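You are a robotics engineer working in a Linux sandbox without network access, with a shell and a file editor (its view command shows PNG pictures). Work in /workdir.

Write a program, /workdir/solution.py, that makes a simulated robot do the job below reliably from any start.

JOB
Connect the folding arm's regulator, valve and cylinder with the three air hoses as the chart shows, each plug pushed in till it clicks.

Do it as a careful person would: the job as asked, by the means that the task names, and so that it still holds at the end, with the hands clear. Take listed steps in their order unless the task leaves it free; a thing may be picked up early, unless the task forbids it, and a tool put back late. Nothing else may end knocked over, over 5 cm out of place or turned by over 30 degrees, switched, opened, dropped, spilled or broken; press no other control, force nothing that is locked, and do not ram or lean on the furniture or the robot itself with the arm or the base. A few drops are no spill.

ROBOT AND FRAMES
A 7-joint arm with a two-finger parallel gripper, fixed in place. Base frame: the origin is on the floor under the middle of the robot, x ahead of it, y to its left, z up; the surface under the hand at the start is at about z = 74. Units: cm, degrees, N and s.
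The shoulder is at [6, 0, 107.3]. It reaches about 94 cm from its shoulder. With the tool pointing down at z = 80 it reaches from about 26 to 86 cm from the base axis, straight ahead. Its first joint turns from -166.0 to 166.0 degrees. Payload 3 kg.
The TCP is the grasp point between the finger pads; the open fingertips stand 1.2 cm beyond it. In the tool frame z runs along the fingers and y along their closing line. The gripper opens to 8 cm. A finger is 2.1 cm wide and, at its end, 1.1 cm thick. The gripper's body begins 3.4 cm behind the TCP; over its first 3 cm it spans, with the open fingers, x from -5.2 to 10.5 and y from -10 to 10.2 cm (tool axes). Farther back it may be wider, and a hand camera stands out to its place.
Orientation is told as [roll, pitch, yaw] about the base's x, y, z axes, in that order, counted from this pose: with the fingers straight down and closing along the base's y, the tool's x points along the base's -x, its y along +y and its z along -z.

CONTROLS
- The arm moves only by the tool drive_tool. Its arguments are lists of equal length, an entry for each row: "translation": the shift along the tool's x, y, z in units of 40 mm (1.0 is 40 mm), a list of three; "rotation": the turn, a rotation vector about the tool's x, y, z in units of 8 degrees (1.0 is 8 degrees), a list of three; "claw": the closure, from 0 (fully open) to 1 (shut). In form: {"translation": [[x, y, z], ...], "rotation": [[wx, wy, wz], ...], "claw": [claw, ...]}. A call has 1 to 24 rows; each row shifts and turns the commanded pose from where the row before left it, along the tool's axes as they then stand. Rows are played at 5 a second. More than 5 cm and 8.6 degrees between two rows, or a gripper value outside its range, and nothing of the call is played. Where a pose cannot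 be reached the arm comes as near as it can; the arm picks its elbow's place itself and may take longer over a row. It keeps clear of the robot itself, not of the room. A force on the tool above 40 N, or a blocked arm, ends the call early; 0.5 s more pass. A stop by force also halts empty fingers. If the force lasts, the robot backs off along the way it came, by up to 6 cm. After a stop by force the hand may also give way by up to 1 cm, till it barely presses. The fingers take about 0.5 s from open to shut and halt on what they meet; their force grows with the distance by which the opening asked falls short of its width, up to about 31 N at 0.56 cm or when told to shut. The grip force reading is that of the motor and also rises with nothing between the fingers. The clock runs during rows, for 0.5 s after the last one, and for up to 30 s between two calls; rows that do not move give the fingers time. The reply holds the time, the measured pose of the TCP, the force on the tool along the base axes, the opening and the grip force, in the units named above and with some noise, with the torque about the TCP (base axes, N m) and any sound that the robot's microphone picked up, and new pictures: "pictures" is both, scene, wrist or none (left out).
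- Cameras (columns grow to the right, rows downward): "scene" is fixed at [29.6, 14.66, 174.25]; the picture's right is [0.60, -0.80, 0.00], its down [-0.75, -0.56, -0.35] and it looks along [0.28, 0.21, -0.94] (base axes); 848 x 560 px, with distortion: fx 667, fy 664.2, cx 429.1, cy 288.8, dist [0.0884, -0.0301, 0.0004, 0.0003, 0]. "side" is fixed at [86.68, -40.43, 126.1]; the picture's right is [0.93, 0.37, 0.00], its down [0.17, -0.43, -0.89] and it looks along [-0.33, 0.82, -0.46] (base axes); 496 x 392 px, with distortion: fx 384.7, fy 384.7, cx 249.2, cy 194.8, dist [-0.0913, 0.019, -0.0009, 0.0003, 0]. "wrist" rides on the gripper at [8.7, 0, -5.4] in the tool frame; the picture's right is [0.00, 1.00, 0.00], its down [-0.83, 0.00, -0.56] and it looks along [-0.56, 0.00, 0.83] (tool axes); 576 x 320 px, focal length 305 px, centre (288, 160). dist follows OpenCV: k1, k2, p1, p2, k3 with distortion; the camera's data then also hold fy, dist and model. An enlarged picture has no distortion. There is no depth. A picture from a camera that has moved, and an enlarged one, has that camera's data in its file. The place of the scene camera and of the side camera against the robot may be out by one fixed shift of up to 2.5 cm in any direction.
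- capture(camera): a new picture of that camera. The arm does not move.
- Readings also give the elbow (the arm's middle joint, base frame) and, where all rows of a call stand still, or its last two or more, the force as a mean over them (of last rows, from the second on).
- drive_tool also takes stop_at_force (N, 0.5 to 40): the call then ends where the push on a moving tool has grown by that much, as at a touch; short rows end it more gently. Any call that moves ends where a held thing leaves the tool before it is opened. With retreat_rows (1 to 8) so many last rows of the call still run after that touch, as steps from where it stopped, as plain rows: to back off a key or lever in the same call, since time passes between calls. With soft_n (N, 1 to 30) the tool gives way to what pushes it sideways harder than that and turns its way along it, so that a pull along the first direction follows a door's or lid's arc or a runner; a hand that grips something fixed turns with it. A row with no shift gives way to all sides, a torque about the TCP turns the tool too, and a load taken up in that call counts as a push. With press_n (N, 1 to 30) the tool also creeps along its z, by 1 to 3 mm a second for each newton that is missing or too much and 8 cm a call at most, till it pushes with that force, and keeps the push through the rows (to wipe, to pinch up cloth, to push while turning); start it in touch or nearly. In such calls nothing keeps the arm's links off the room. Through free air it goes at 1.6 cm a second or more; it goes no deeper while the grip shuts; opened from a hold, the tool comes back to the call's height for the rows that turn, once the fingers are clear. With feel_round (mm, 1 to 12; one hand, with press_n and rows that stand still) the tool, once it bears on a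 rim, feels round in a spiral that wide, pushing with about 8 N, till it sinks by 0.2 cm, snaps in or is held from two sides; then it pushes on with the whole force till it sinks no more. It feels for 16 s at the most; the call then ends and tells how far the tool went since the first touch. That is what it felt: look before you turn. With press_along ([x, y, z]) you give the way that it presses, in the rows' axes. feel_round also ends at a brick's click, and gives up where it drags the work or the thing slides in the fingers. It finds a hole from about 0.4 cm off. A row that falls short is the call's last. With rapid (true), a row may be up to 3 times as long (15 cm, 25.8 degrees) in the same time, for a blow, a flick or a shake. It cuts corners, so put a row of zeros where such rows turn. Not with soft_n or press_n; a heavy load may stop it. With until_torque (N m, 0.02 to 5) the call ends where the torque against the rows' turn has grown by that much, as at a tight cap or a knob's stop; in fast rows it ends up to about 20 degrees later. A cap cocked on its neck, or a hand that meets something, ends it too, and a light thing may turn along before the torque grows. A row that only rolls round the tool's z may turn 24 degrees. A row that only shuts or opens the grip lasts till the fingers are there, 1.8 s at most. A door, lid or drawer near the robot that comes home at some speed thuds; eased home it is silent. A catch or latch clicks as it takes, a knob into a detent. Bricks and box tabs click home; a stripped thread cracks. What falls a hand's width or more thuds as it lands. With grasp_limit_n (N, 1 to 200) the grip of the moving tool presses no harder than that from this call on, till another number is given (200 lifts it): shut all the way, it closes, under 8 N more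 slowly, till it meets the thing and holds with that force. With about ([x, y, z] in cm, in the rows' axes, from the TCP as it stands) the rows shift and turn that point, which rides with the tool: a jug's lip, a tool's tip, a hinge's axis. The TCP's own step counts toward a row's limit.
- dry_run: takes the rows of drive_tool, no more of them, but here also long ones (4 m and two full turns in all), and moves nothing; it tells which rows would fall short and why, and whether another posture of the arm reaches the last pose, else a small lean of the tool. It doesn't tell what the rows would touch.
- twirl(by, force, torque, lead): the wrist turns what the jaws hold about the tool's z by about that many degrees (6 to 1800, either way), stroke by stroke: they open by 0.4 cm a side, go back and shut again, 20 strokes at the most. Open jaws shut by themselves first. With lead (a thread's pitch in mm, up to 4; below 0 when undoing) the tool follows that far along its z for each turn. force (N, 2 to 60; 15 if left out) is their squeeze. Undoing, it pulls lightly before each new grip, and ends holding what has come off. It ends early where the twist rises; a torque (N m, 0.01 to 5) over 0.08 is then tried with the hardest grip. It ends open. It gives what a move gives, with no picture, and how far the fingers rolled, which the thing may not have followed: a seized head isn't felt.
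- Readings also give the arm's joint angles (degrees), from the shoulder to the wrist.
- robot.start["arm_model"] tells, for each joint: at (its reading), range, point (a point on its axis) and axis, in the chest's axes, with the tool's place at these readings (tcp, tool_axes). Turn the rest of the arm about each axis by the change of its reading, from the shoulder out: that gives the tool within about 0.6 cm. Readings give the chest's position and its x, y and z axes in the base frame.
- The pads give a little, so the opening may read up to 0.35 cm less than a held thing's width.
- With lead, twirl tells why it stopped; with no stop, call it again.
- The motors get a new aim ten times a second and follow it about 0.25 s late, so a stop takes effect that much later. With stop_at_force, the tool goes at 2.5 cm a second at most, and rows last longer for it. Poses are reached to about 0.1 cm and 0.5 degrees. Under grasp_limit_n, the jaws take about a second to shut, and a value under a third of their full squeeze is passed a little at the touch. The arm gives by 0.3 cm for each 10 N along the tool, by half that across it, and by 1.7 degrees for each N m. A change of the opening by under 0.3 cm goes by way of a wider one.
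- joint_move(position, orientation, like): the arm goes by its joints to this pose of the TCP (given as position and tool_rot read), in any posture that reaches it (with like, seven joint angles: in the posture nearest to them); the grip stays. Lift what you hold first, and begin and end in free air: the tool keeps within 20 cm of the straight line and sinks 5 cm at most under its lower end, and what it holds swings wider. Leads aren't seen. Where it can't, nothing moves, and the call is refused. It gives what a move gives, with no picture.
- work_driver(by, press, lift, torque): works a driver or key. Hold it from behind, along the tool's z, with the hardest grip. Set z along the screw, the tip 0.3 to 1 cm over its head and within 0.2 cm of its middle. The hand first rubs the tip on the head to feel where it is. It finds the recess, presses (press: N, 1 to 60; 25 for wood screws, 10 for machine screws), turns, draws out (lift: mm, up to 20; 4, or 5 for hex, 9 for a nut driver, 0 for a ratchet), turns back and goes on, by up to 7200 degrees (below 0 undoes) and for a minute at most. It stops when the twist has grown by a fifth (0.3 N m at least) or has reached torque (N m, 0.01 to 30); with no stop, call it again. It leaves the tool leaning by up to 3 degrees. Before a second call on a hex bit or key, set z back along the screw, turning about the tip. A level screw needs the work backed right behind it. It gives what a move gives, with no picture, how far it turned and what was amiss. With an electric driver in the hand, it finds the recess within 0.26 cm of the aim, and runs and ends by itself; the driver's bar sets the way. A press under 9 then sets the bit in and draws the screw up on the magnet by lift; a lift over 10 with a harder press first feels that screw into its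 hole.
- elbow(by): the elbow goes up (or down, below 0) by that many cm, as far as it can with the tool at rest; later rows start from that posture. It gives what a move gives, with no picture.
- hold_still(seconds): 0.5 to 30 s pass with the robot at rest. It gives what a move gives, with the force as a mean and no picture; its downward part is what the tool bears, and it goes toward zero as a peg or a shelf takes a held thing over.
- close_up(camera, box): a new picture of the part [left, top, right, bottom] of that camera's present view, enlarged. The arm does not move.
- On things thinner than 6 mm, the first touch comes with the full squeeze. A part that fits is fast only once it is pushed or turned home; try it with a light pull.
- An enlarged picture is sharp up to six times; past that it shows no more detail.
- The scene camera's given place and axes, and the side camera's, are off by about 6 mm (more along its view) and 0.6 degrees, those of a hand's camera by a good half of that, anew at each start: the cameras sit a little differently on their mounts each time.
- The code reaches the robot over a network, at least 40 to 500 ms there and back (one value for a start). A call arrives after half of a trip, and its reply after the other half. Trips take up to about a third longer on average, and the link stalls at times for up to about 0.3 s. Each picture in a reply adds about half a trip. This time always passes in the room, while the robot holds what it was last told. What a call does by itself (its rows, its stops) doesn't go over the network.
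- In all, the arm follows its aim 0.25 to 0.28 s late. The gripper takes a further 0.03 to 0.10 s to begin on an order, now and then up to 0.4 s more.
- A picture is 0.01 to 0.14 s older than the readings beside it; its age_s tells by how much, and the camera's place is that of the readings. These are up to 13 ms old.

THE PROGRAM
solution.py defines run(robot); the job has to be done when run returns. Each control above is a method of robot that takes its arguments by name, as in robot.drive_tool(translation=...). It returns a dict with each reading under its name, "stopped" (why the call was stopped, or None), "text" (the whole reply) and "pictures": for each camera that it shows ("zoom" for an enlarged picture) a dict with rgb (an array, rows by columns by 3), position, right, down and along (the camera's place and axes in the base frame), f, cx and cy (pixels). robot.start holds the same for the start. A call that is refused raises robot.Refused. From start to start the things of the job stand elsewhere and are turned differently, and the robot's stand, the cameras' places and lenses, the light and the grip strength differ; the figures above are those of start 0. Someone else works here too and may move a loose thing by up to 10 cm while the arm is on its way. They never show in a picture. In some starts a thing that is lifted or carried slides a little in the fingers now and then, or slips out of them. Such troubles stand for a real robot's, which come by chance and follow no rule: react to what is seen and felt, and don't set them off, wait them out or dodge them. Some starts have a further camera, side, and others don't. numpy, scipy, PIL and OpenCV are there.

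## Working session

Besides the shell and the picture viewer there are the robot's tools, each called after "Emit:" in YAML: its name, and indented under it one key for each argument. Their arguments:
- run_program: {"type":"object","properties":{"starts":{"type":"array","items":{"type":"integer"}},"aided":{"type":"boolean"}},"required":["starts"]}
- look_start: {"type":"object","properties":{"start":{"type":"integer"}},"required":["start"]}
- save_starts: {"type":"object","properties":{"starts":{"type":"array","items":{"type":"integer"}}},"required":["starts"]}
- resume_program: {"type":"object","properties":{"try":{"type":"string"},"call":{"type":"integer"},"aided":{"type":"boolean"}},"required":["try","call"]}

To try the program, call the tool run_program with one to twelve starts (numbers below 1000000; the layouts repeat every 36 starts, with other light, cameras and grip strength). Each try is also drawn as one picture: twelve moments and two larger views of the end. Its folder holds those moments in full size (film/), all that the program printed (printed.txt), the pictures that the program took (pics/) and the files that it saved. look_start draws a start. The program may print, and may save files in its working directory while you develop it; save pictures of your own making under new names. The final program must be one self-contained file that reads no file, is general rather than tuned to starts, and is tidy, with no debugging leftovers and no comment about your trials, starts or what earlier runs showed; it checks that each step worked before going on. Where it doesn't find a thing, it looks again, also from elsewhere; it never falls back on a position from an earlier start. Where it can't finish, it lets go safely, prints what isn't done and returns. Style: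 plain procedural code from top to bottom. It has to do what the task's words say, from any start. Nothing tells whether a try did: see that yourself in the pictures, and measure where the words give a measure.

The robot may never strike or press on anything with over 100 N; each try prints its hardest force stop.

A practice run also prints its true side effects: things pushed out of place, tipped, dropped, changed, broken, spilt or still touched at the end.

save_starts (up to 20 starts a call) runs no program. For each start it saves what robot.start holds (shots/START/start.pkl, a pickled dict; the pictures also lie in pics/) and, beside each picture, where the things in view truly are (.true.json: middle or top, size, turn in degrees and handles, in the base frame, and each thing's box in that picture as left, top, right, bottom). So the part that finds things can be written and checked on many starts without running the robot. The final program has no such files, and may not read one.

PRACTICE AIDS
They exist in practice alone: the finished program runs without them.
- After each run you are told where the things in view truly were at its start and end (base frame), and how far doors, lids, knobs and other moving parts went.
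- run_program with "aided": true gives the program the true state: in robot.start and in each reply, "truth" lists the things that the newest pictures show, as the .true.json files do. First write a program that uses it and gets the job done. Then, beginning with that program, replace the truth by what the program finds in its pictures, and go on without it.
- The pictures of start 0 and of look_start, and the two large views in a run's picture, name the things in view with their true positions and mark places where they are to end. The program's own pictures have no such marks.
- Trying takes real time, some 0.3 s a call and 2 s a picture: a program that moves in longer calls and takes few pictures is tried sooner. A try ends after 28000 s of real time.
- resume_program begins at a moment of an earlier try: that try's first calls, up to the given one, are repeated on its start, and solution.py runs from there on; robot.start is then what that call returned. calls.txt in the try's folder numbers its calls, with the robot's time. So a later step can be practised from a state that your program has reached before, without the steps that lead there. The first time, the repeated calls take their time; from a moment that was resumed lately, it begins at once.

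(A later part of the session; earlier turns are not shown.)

View /workdir/v/end0.png

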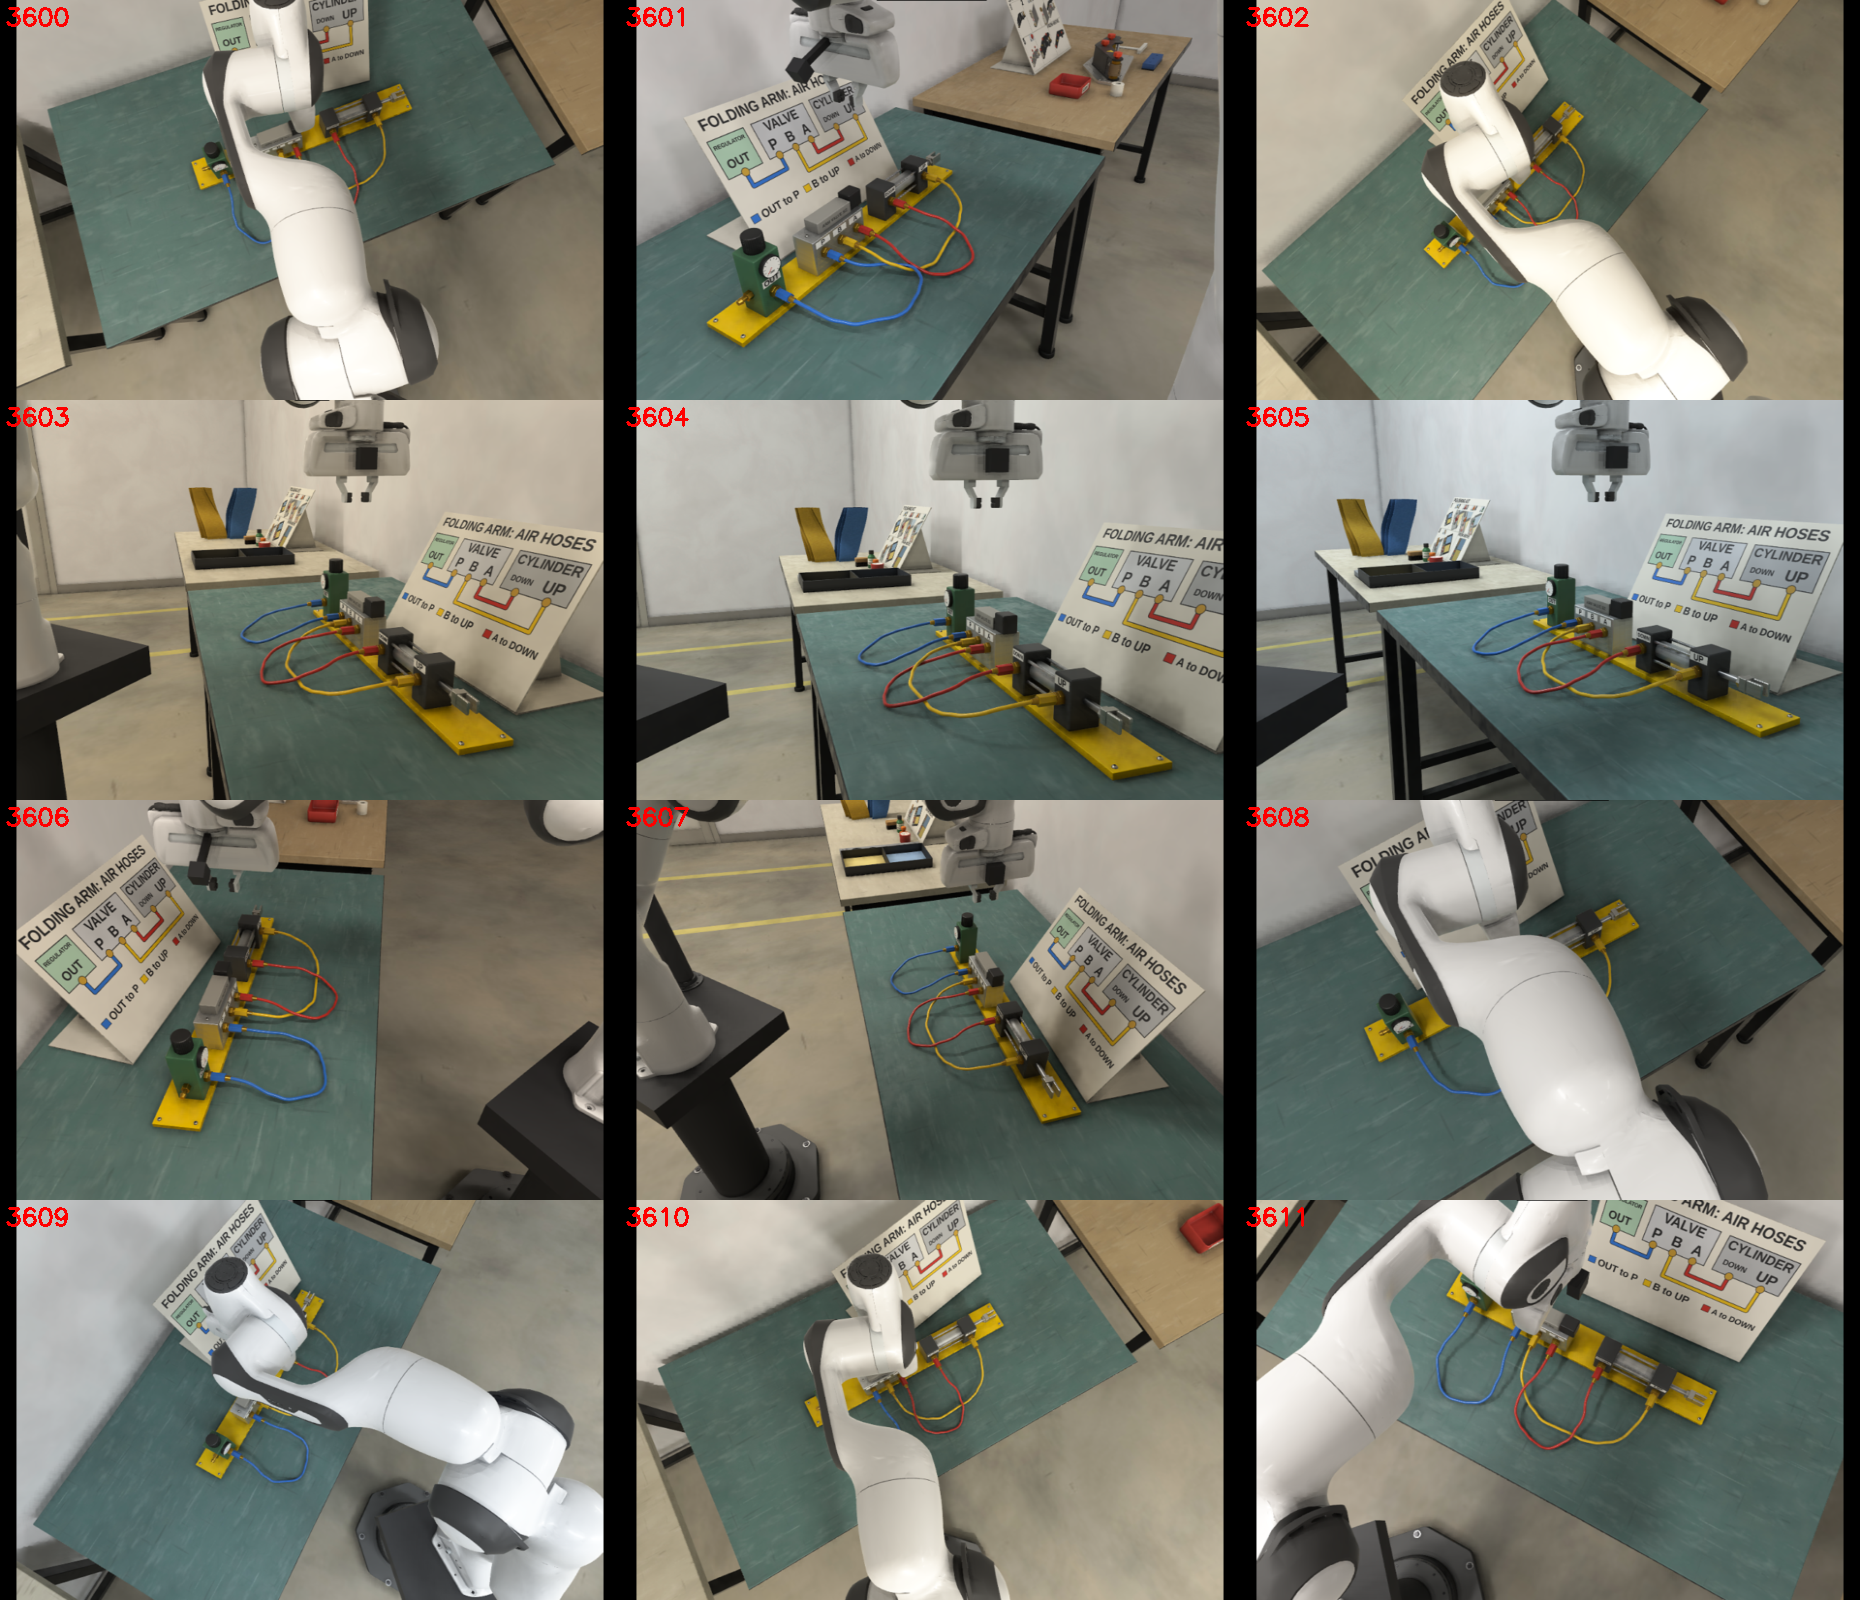

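View /workdir/v/end1.png

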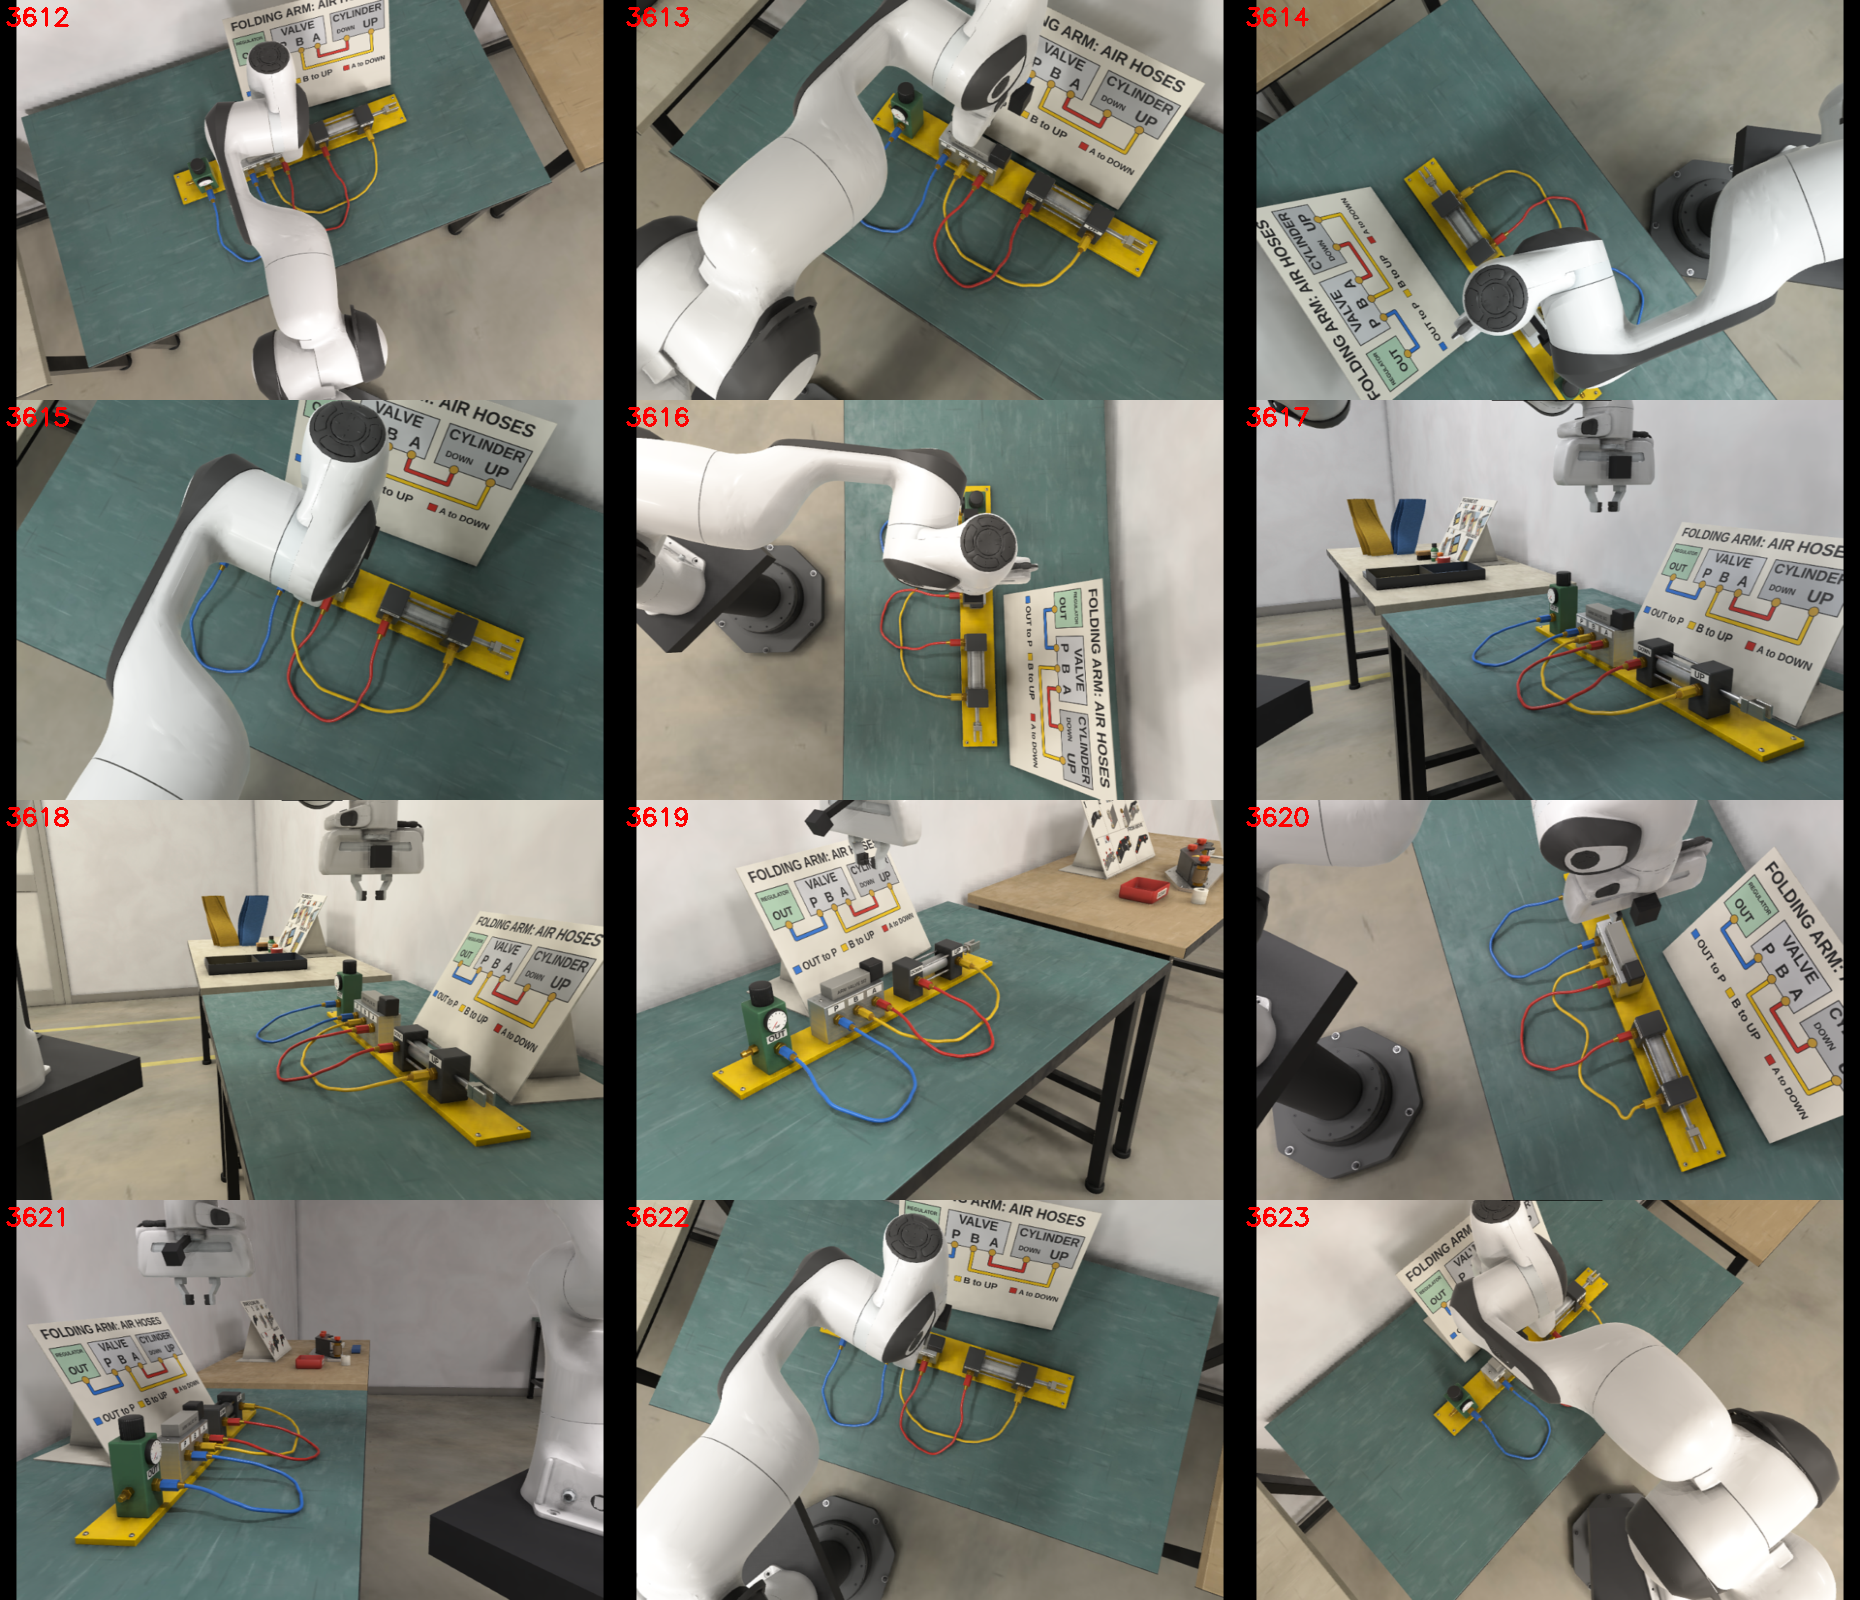

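View /workdir/v/end2.png

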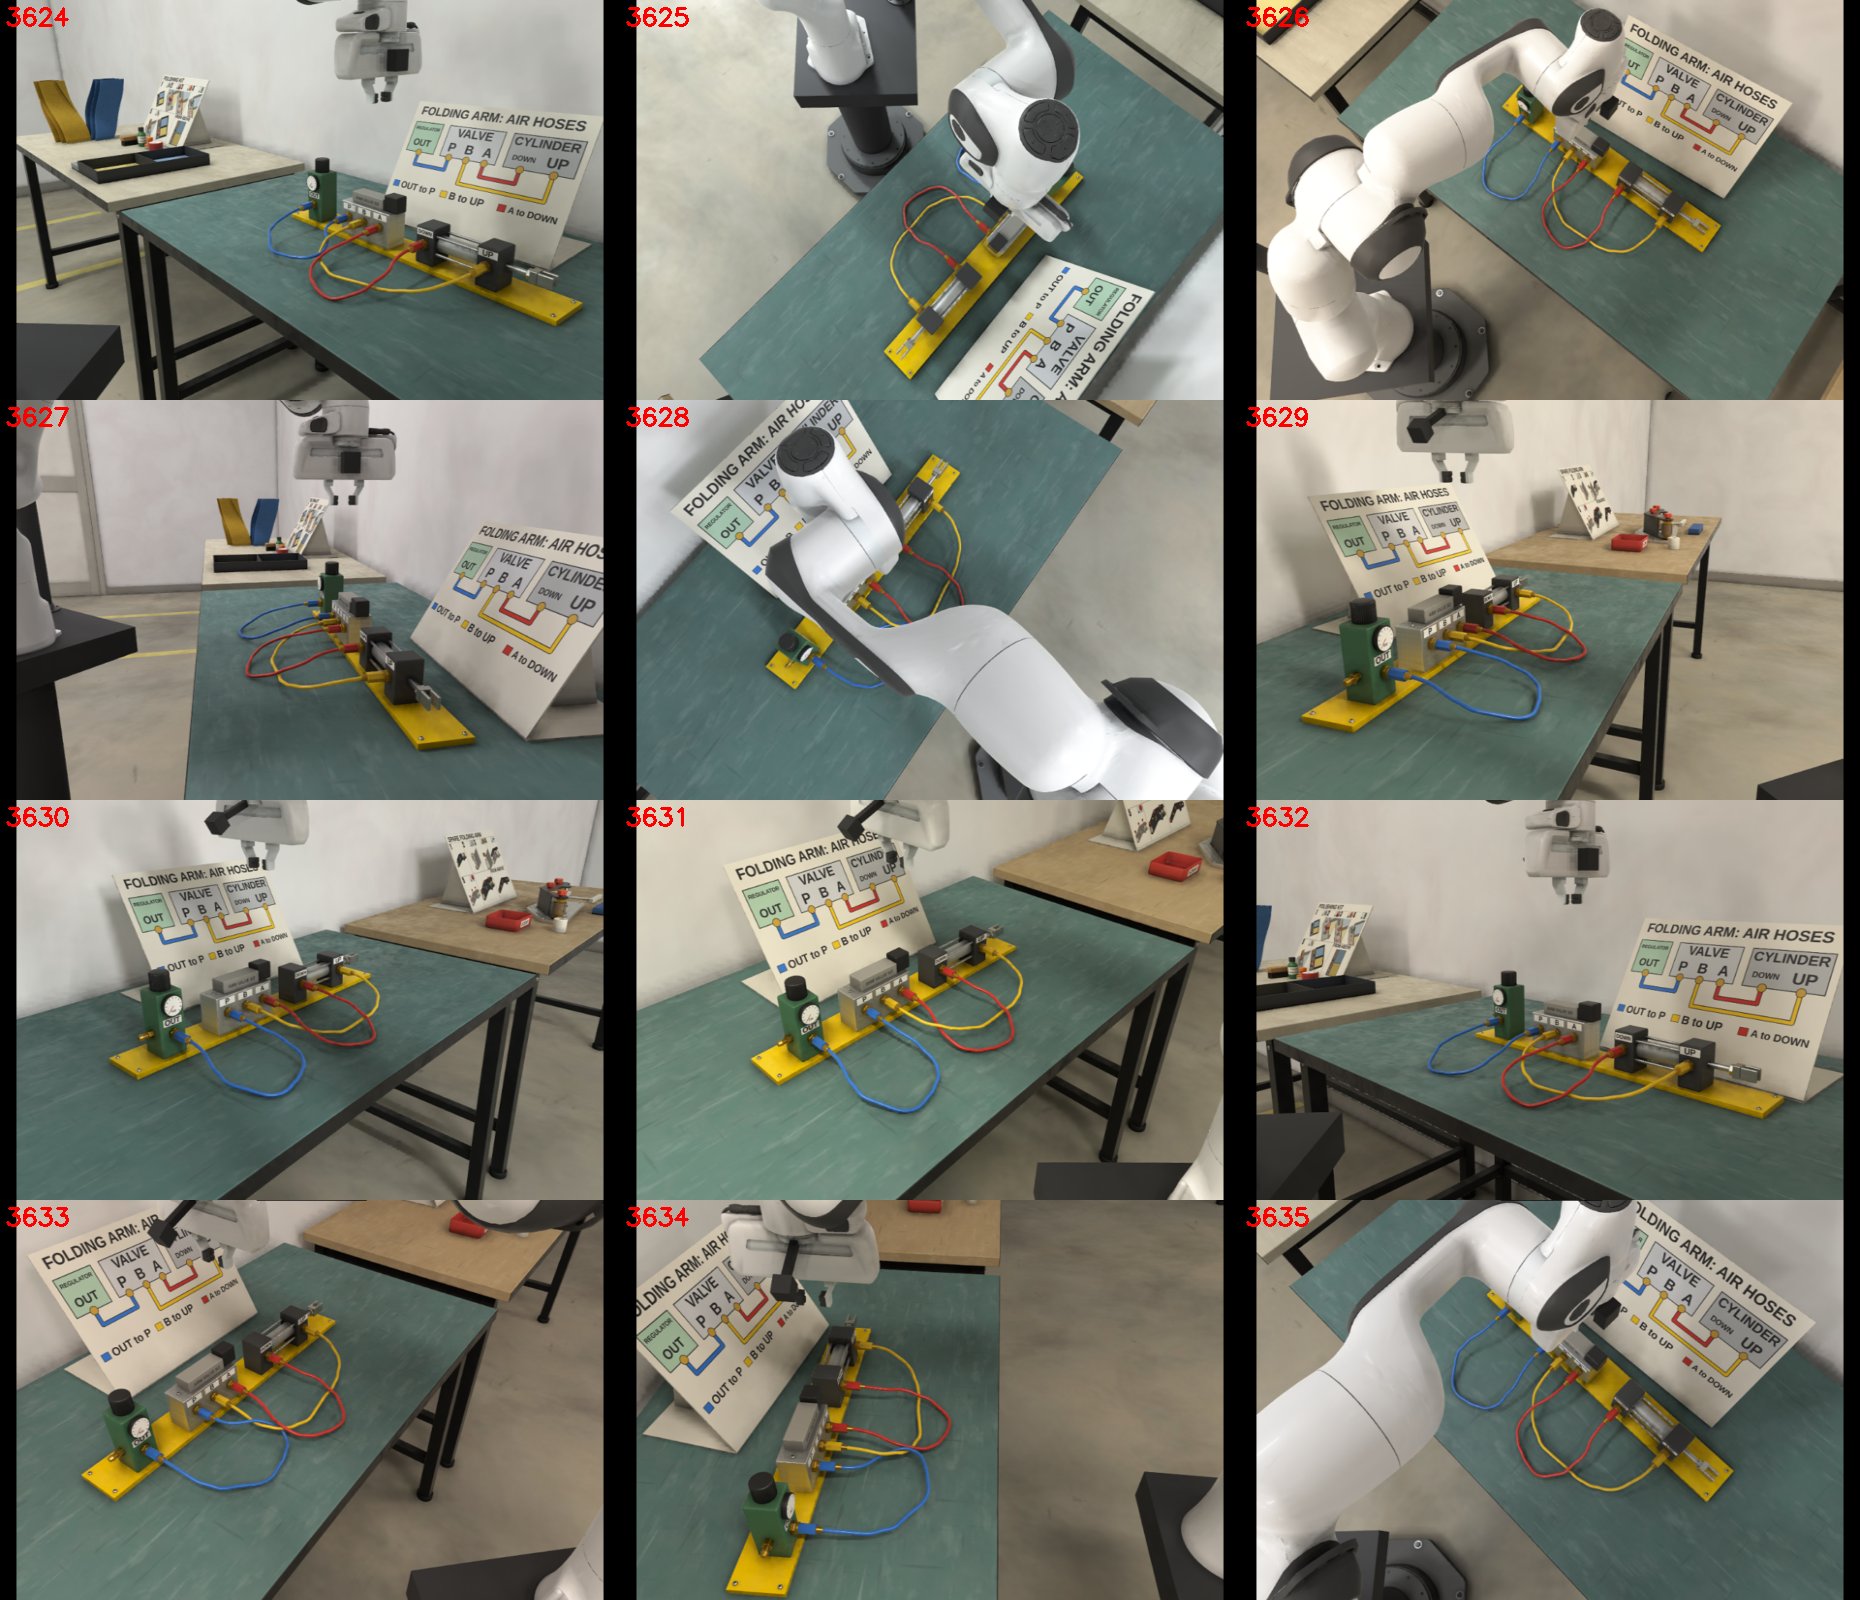

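```bash
cd /workdir && python3 - <<'EOF'
import glob, cv2, numpy as np
tiles=[]
for n in (3600,3602,3608,3609,3610,3612,3615,3622,3623,3628):
    d = glob.glob(f'runs/04[123]_start{n}')[0]
    ws = sorted(glob.glob(d+'/pics/*_wrist.png'))
    for f in (ws[-2], ws[-1]):
        im = cv2.resize(cv2.imread(f),(468,260),interpolation=cv2.INTER_AREA)
        cv2.putText(im,str(n),(5,22),0,0.7,(0,0,255),2)
        tiles.append(im)
cv2.imwrite('v/a.png', np.vstack([np.hstack(tiles[i:i+4]) for i in range(0,20,4)]))
EOF
cmp solution.py solution_v041.py && python3 -m py_compile solution.py && echo "final file in place"; grep -n "open(\|truth\|imwrite\|pickle" solution.py
```

```text
final file in place
```

View /workdir/v/a.png

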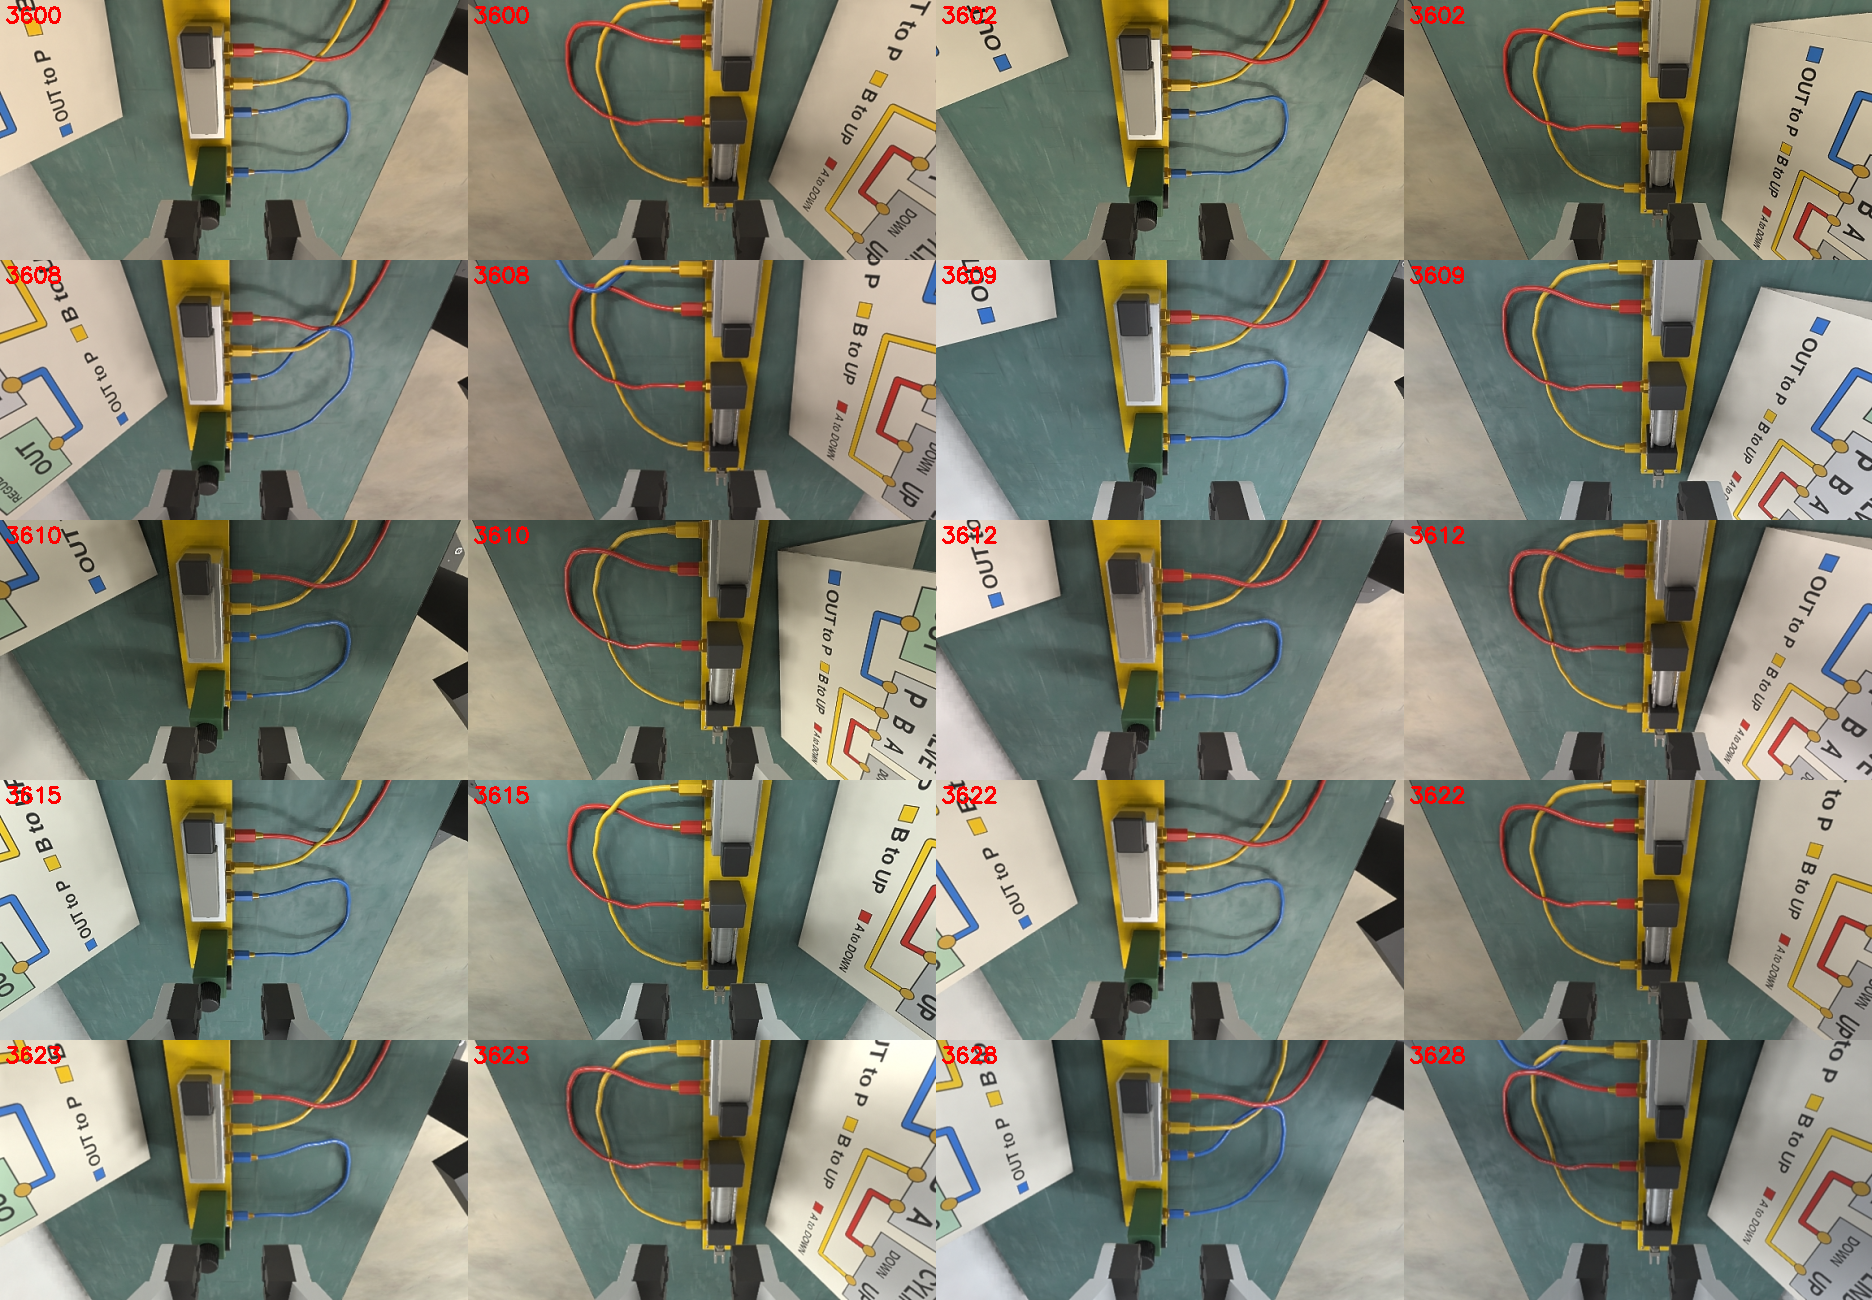

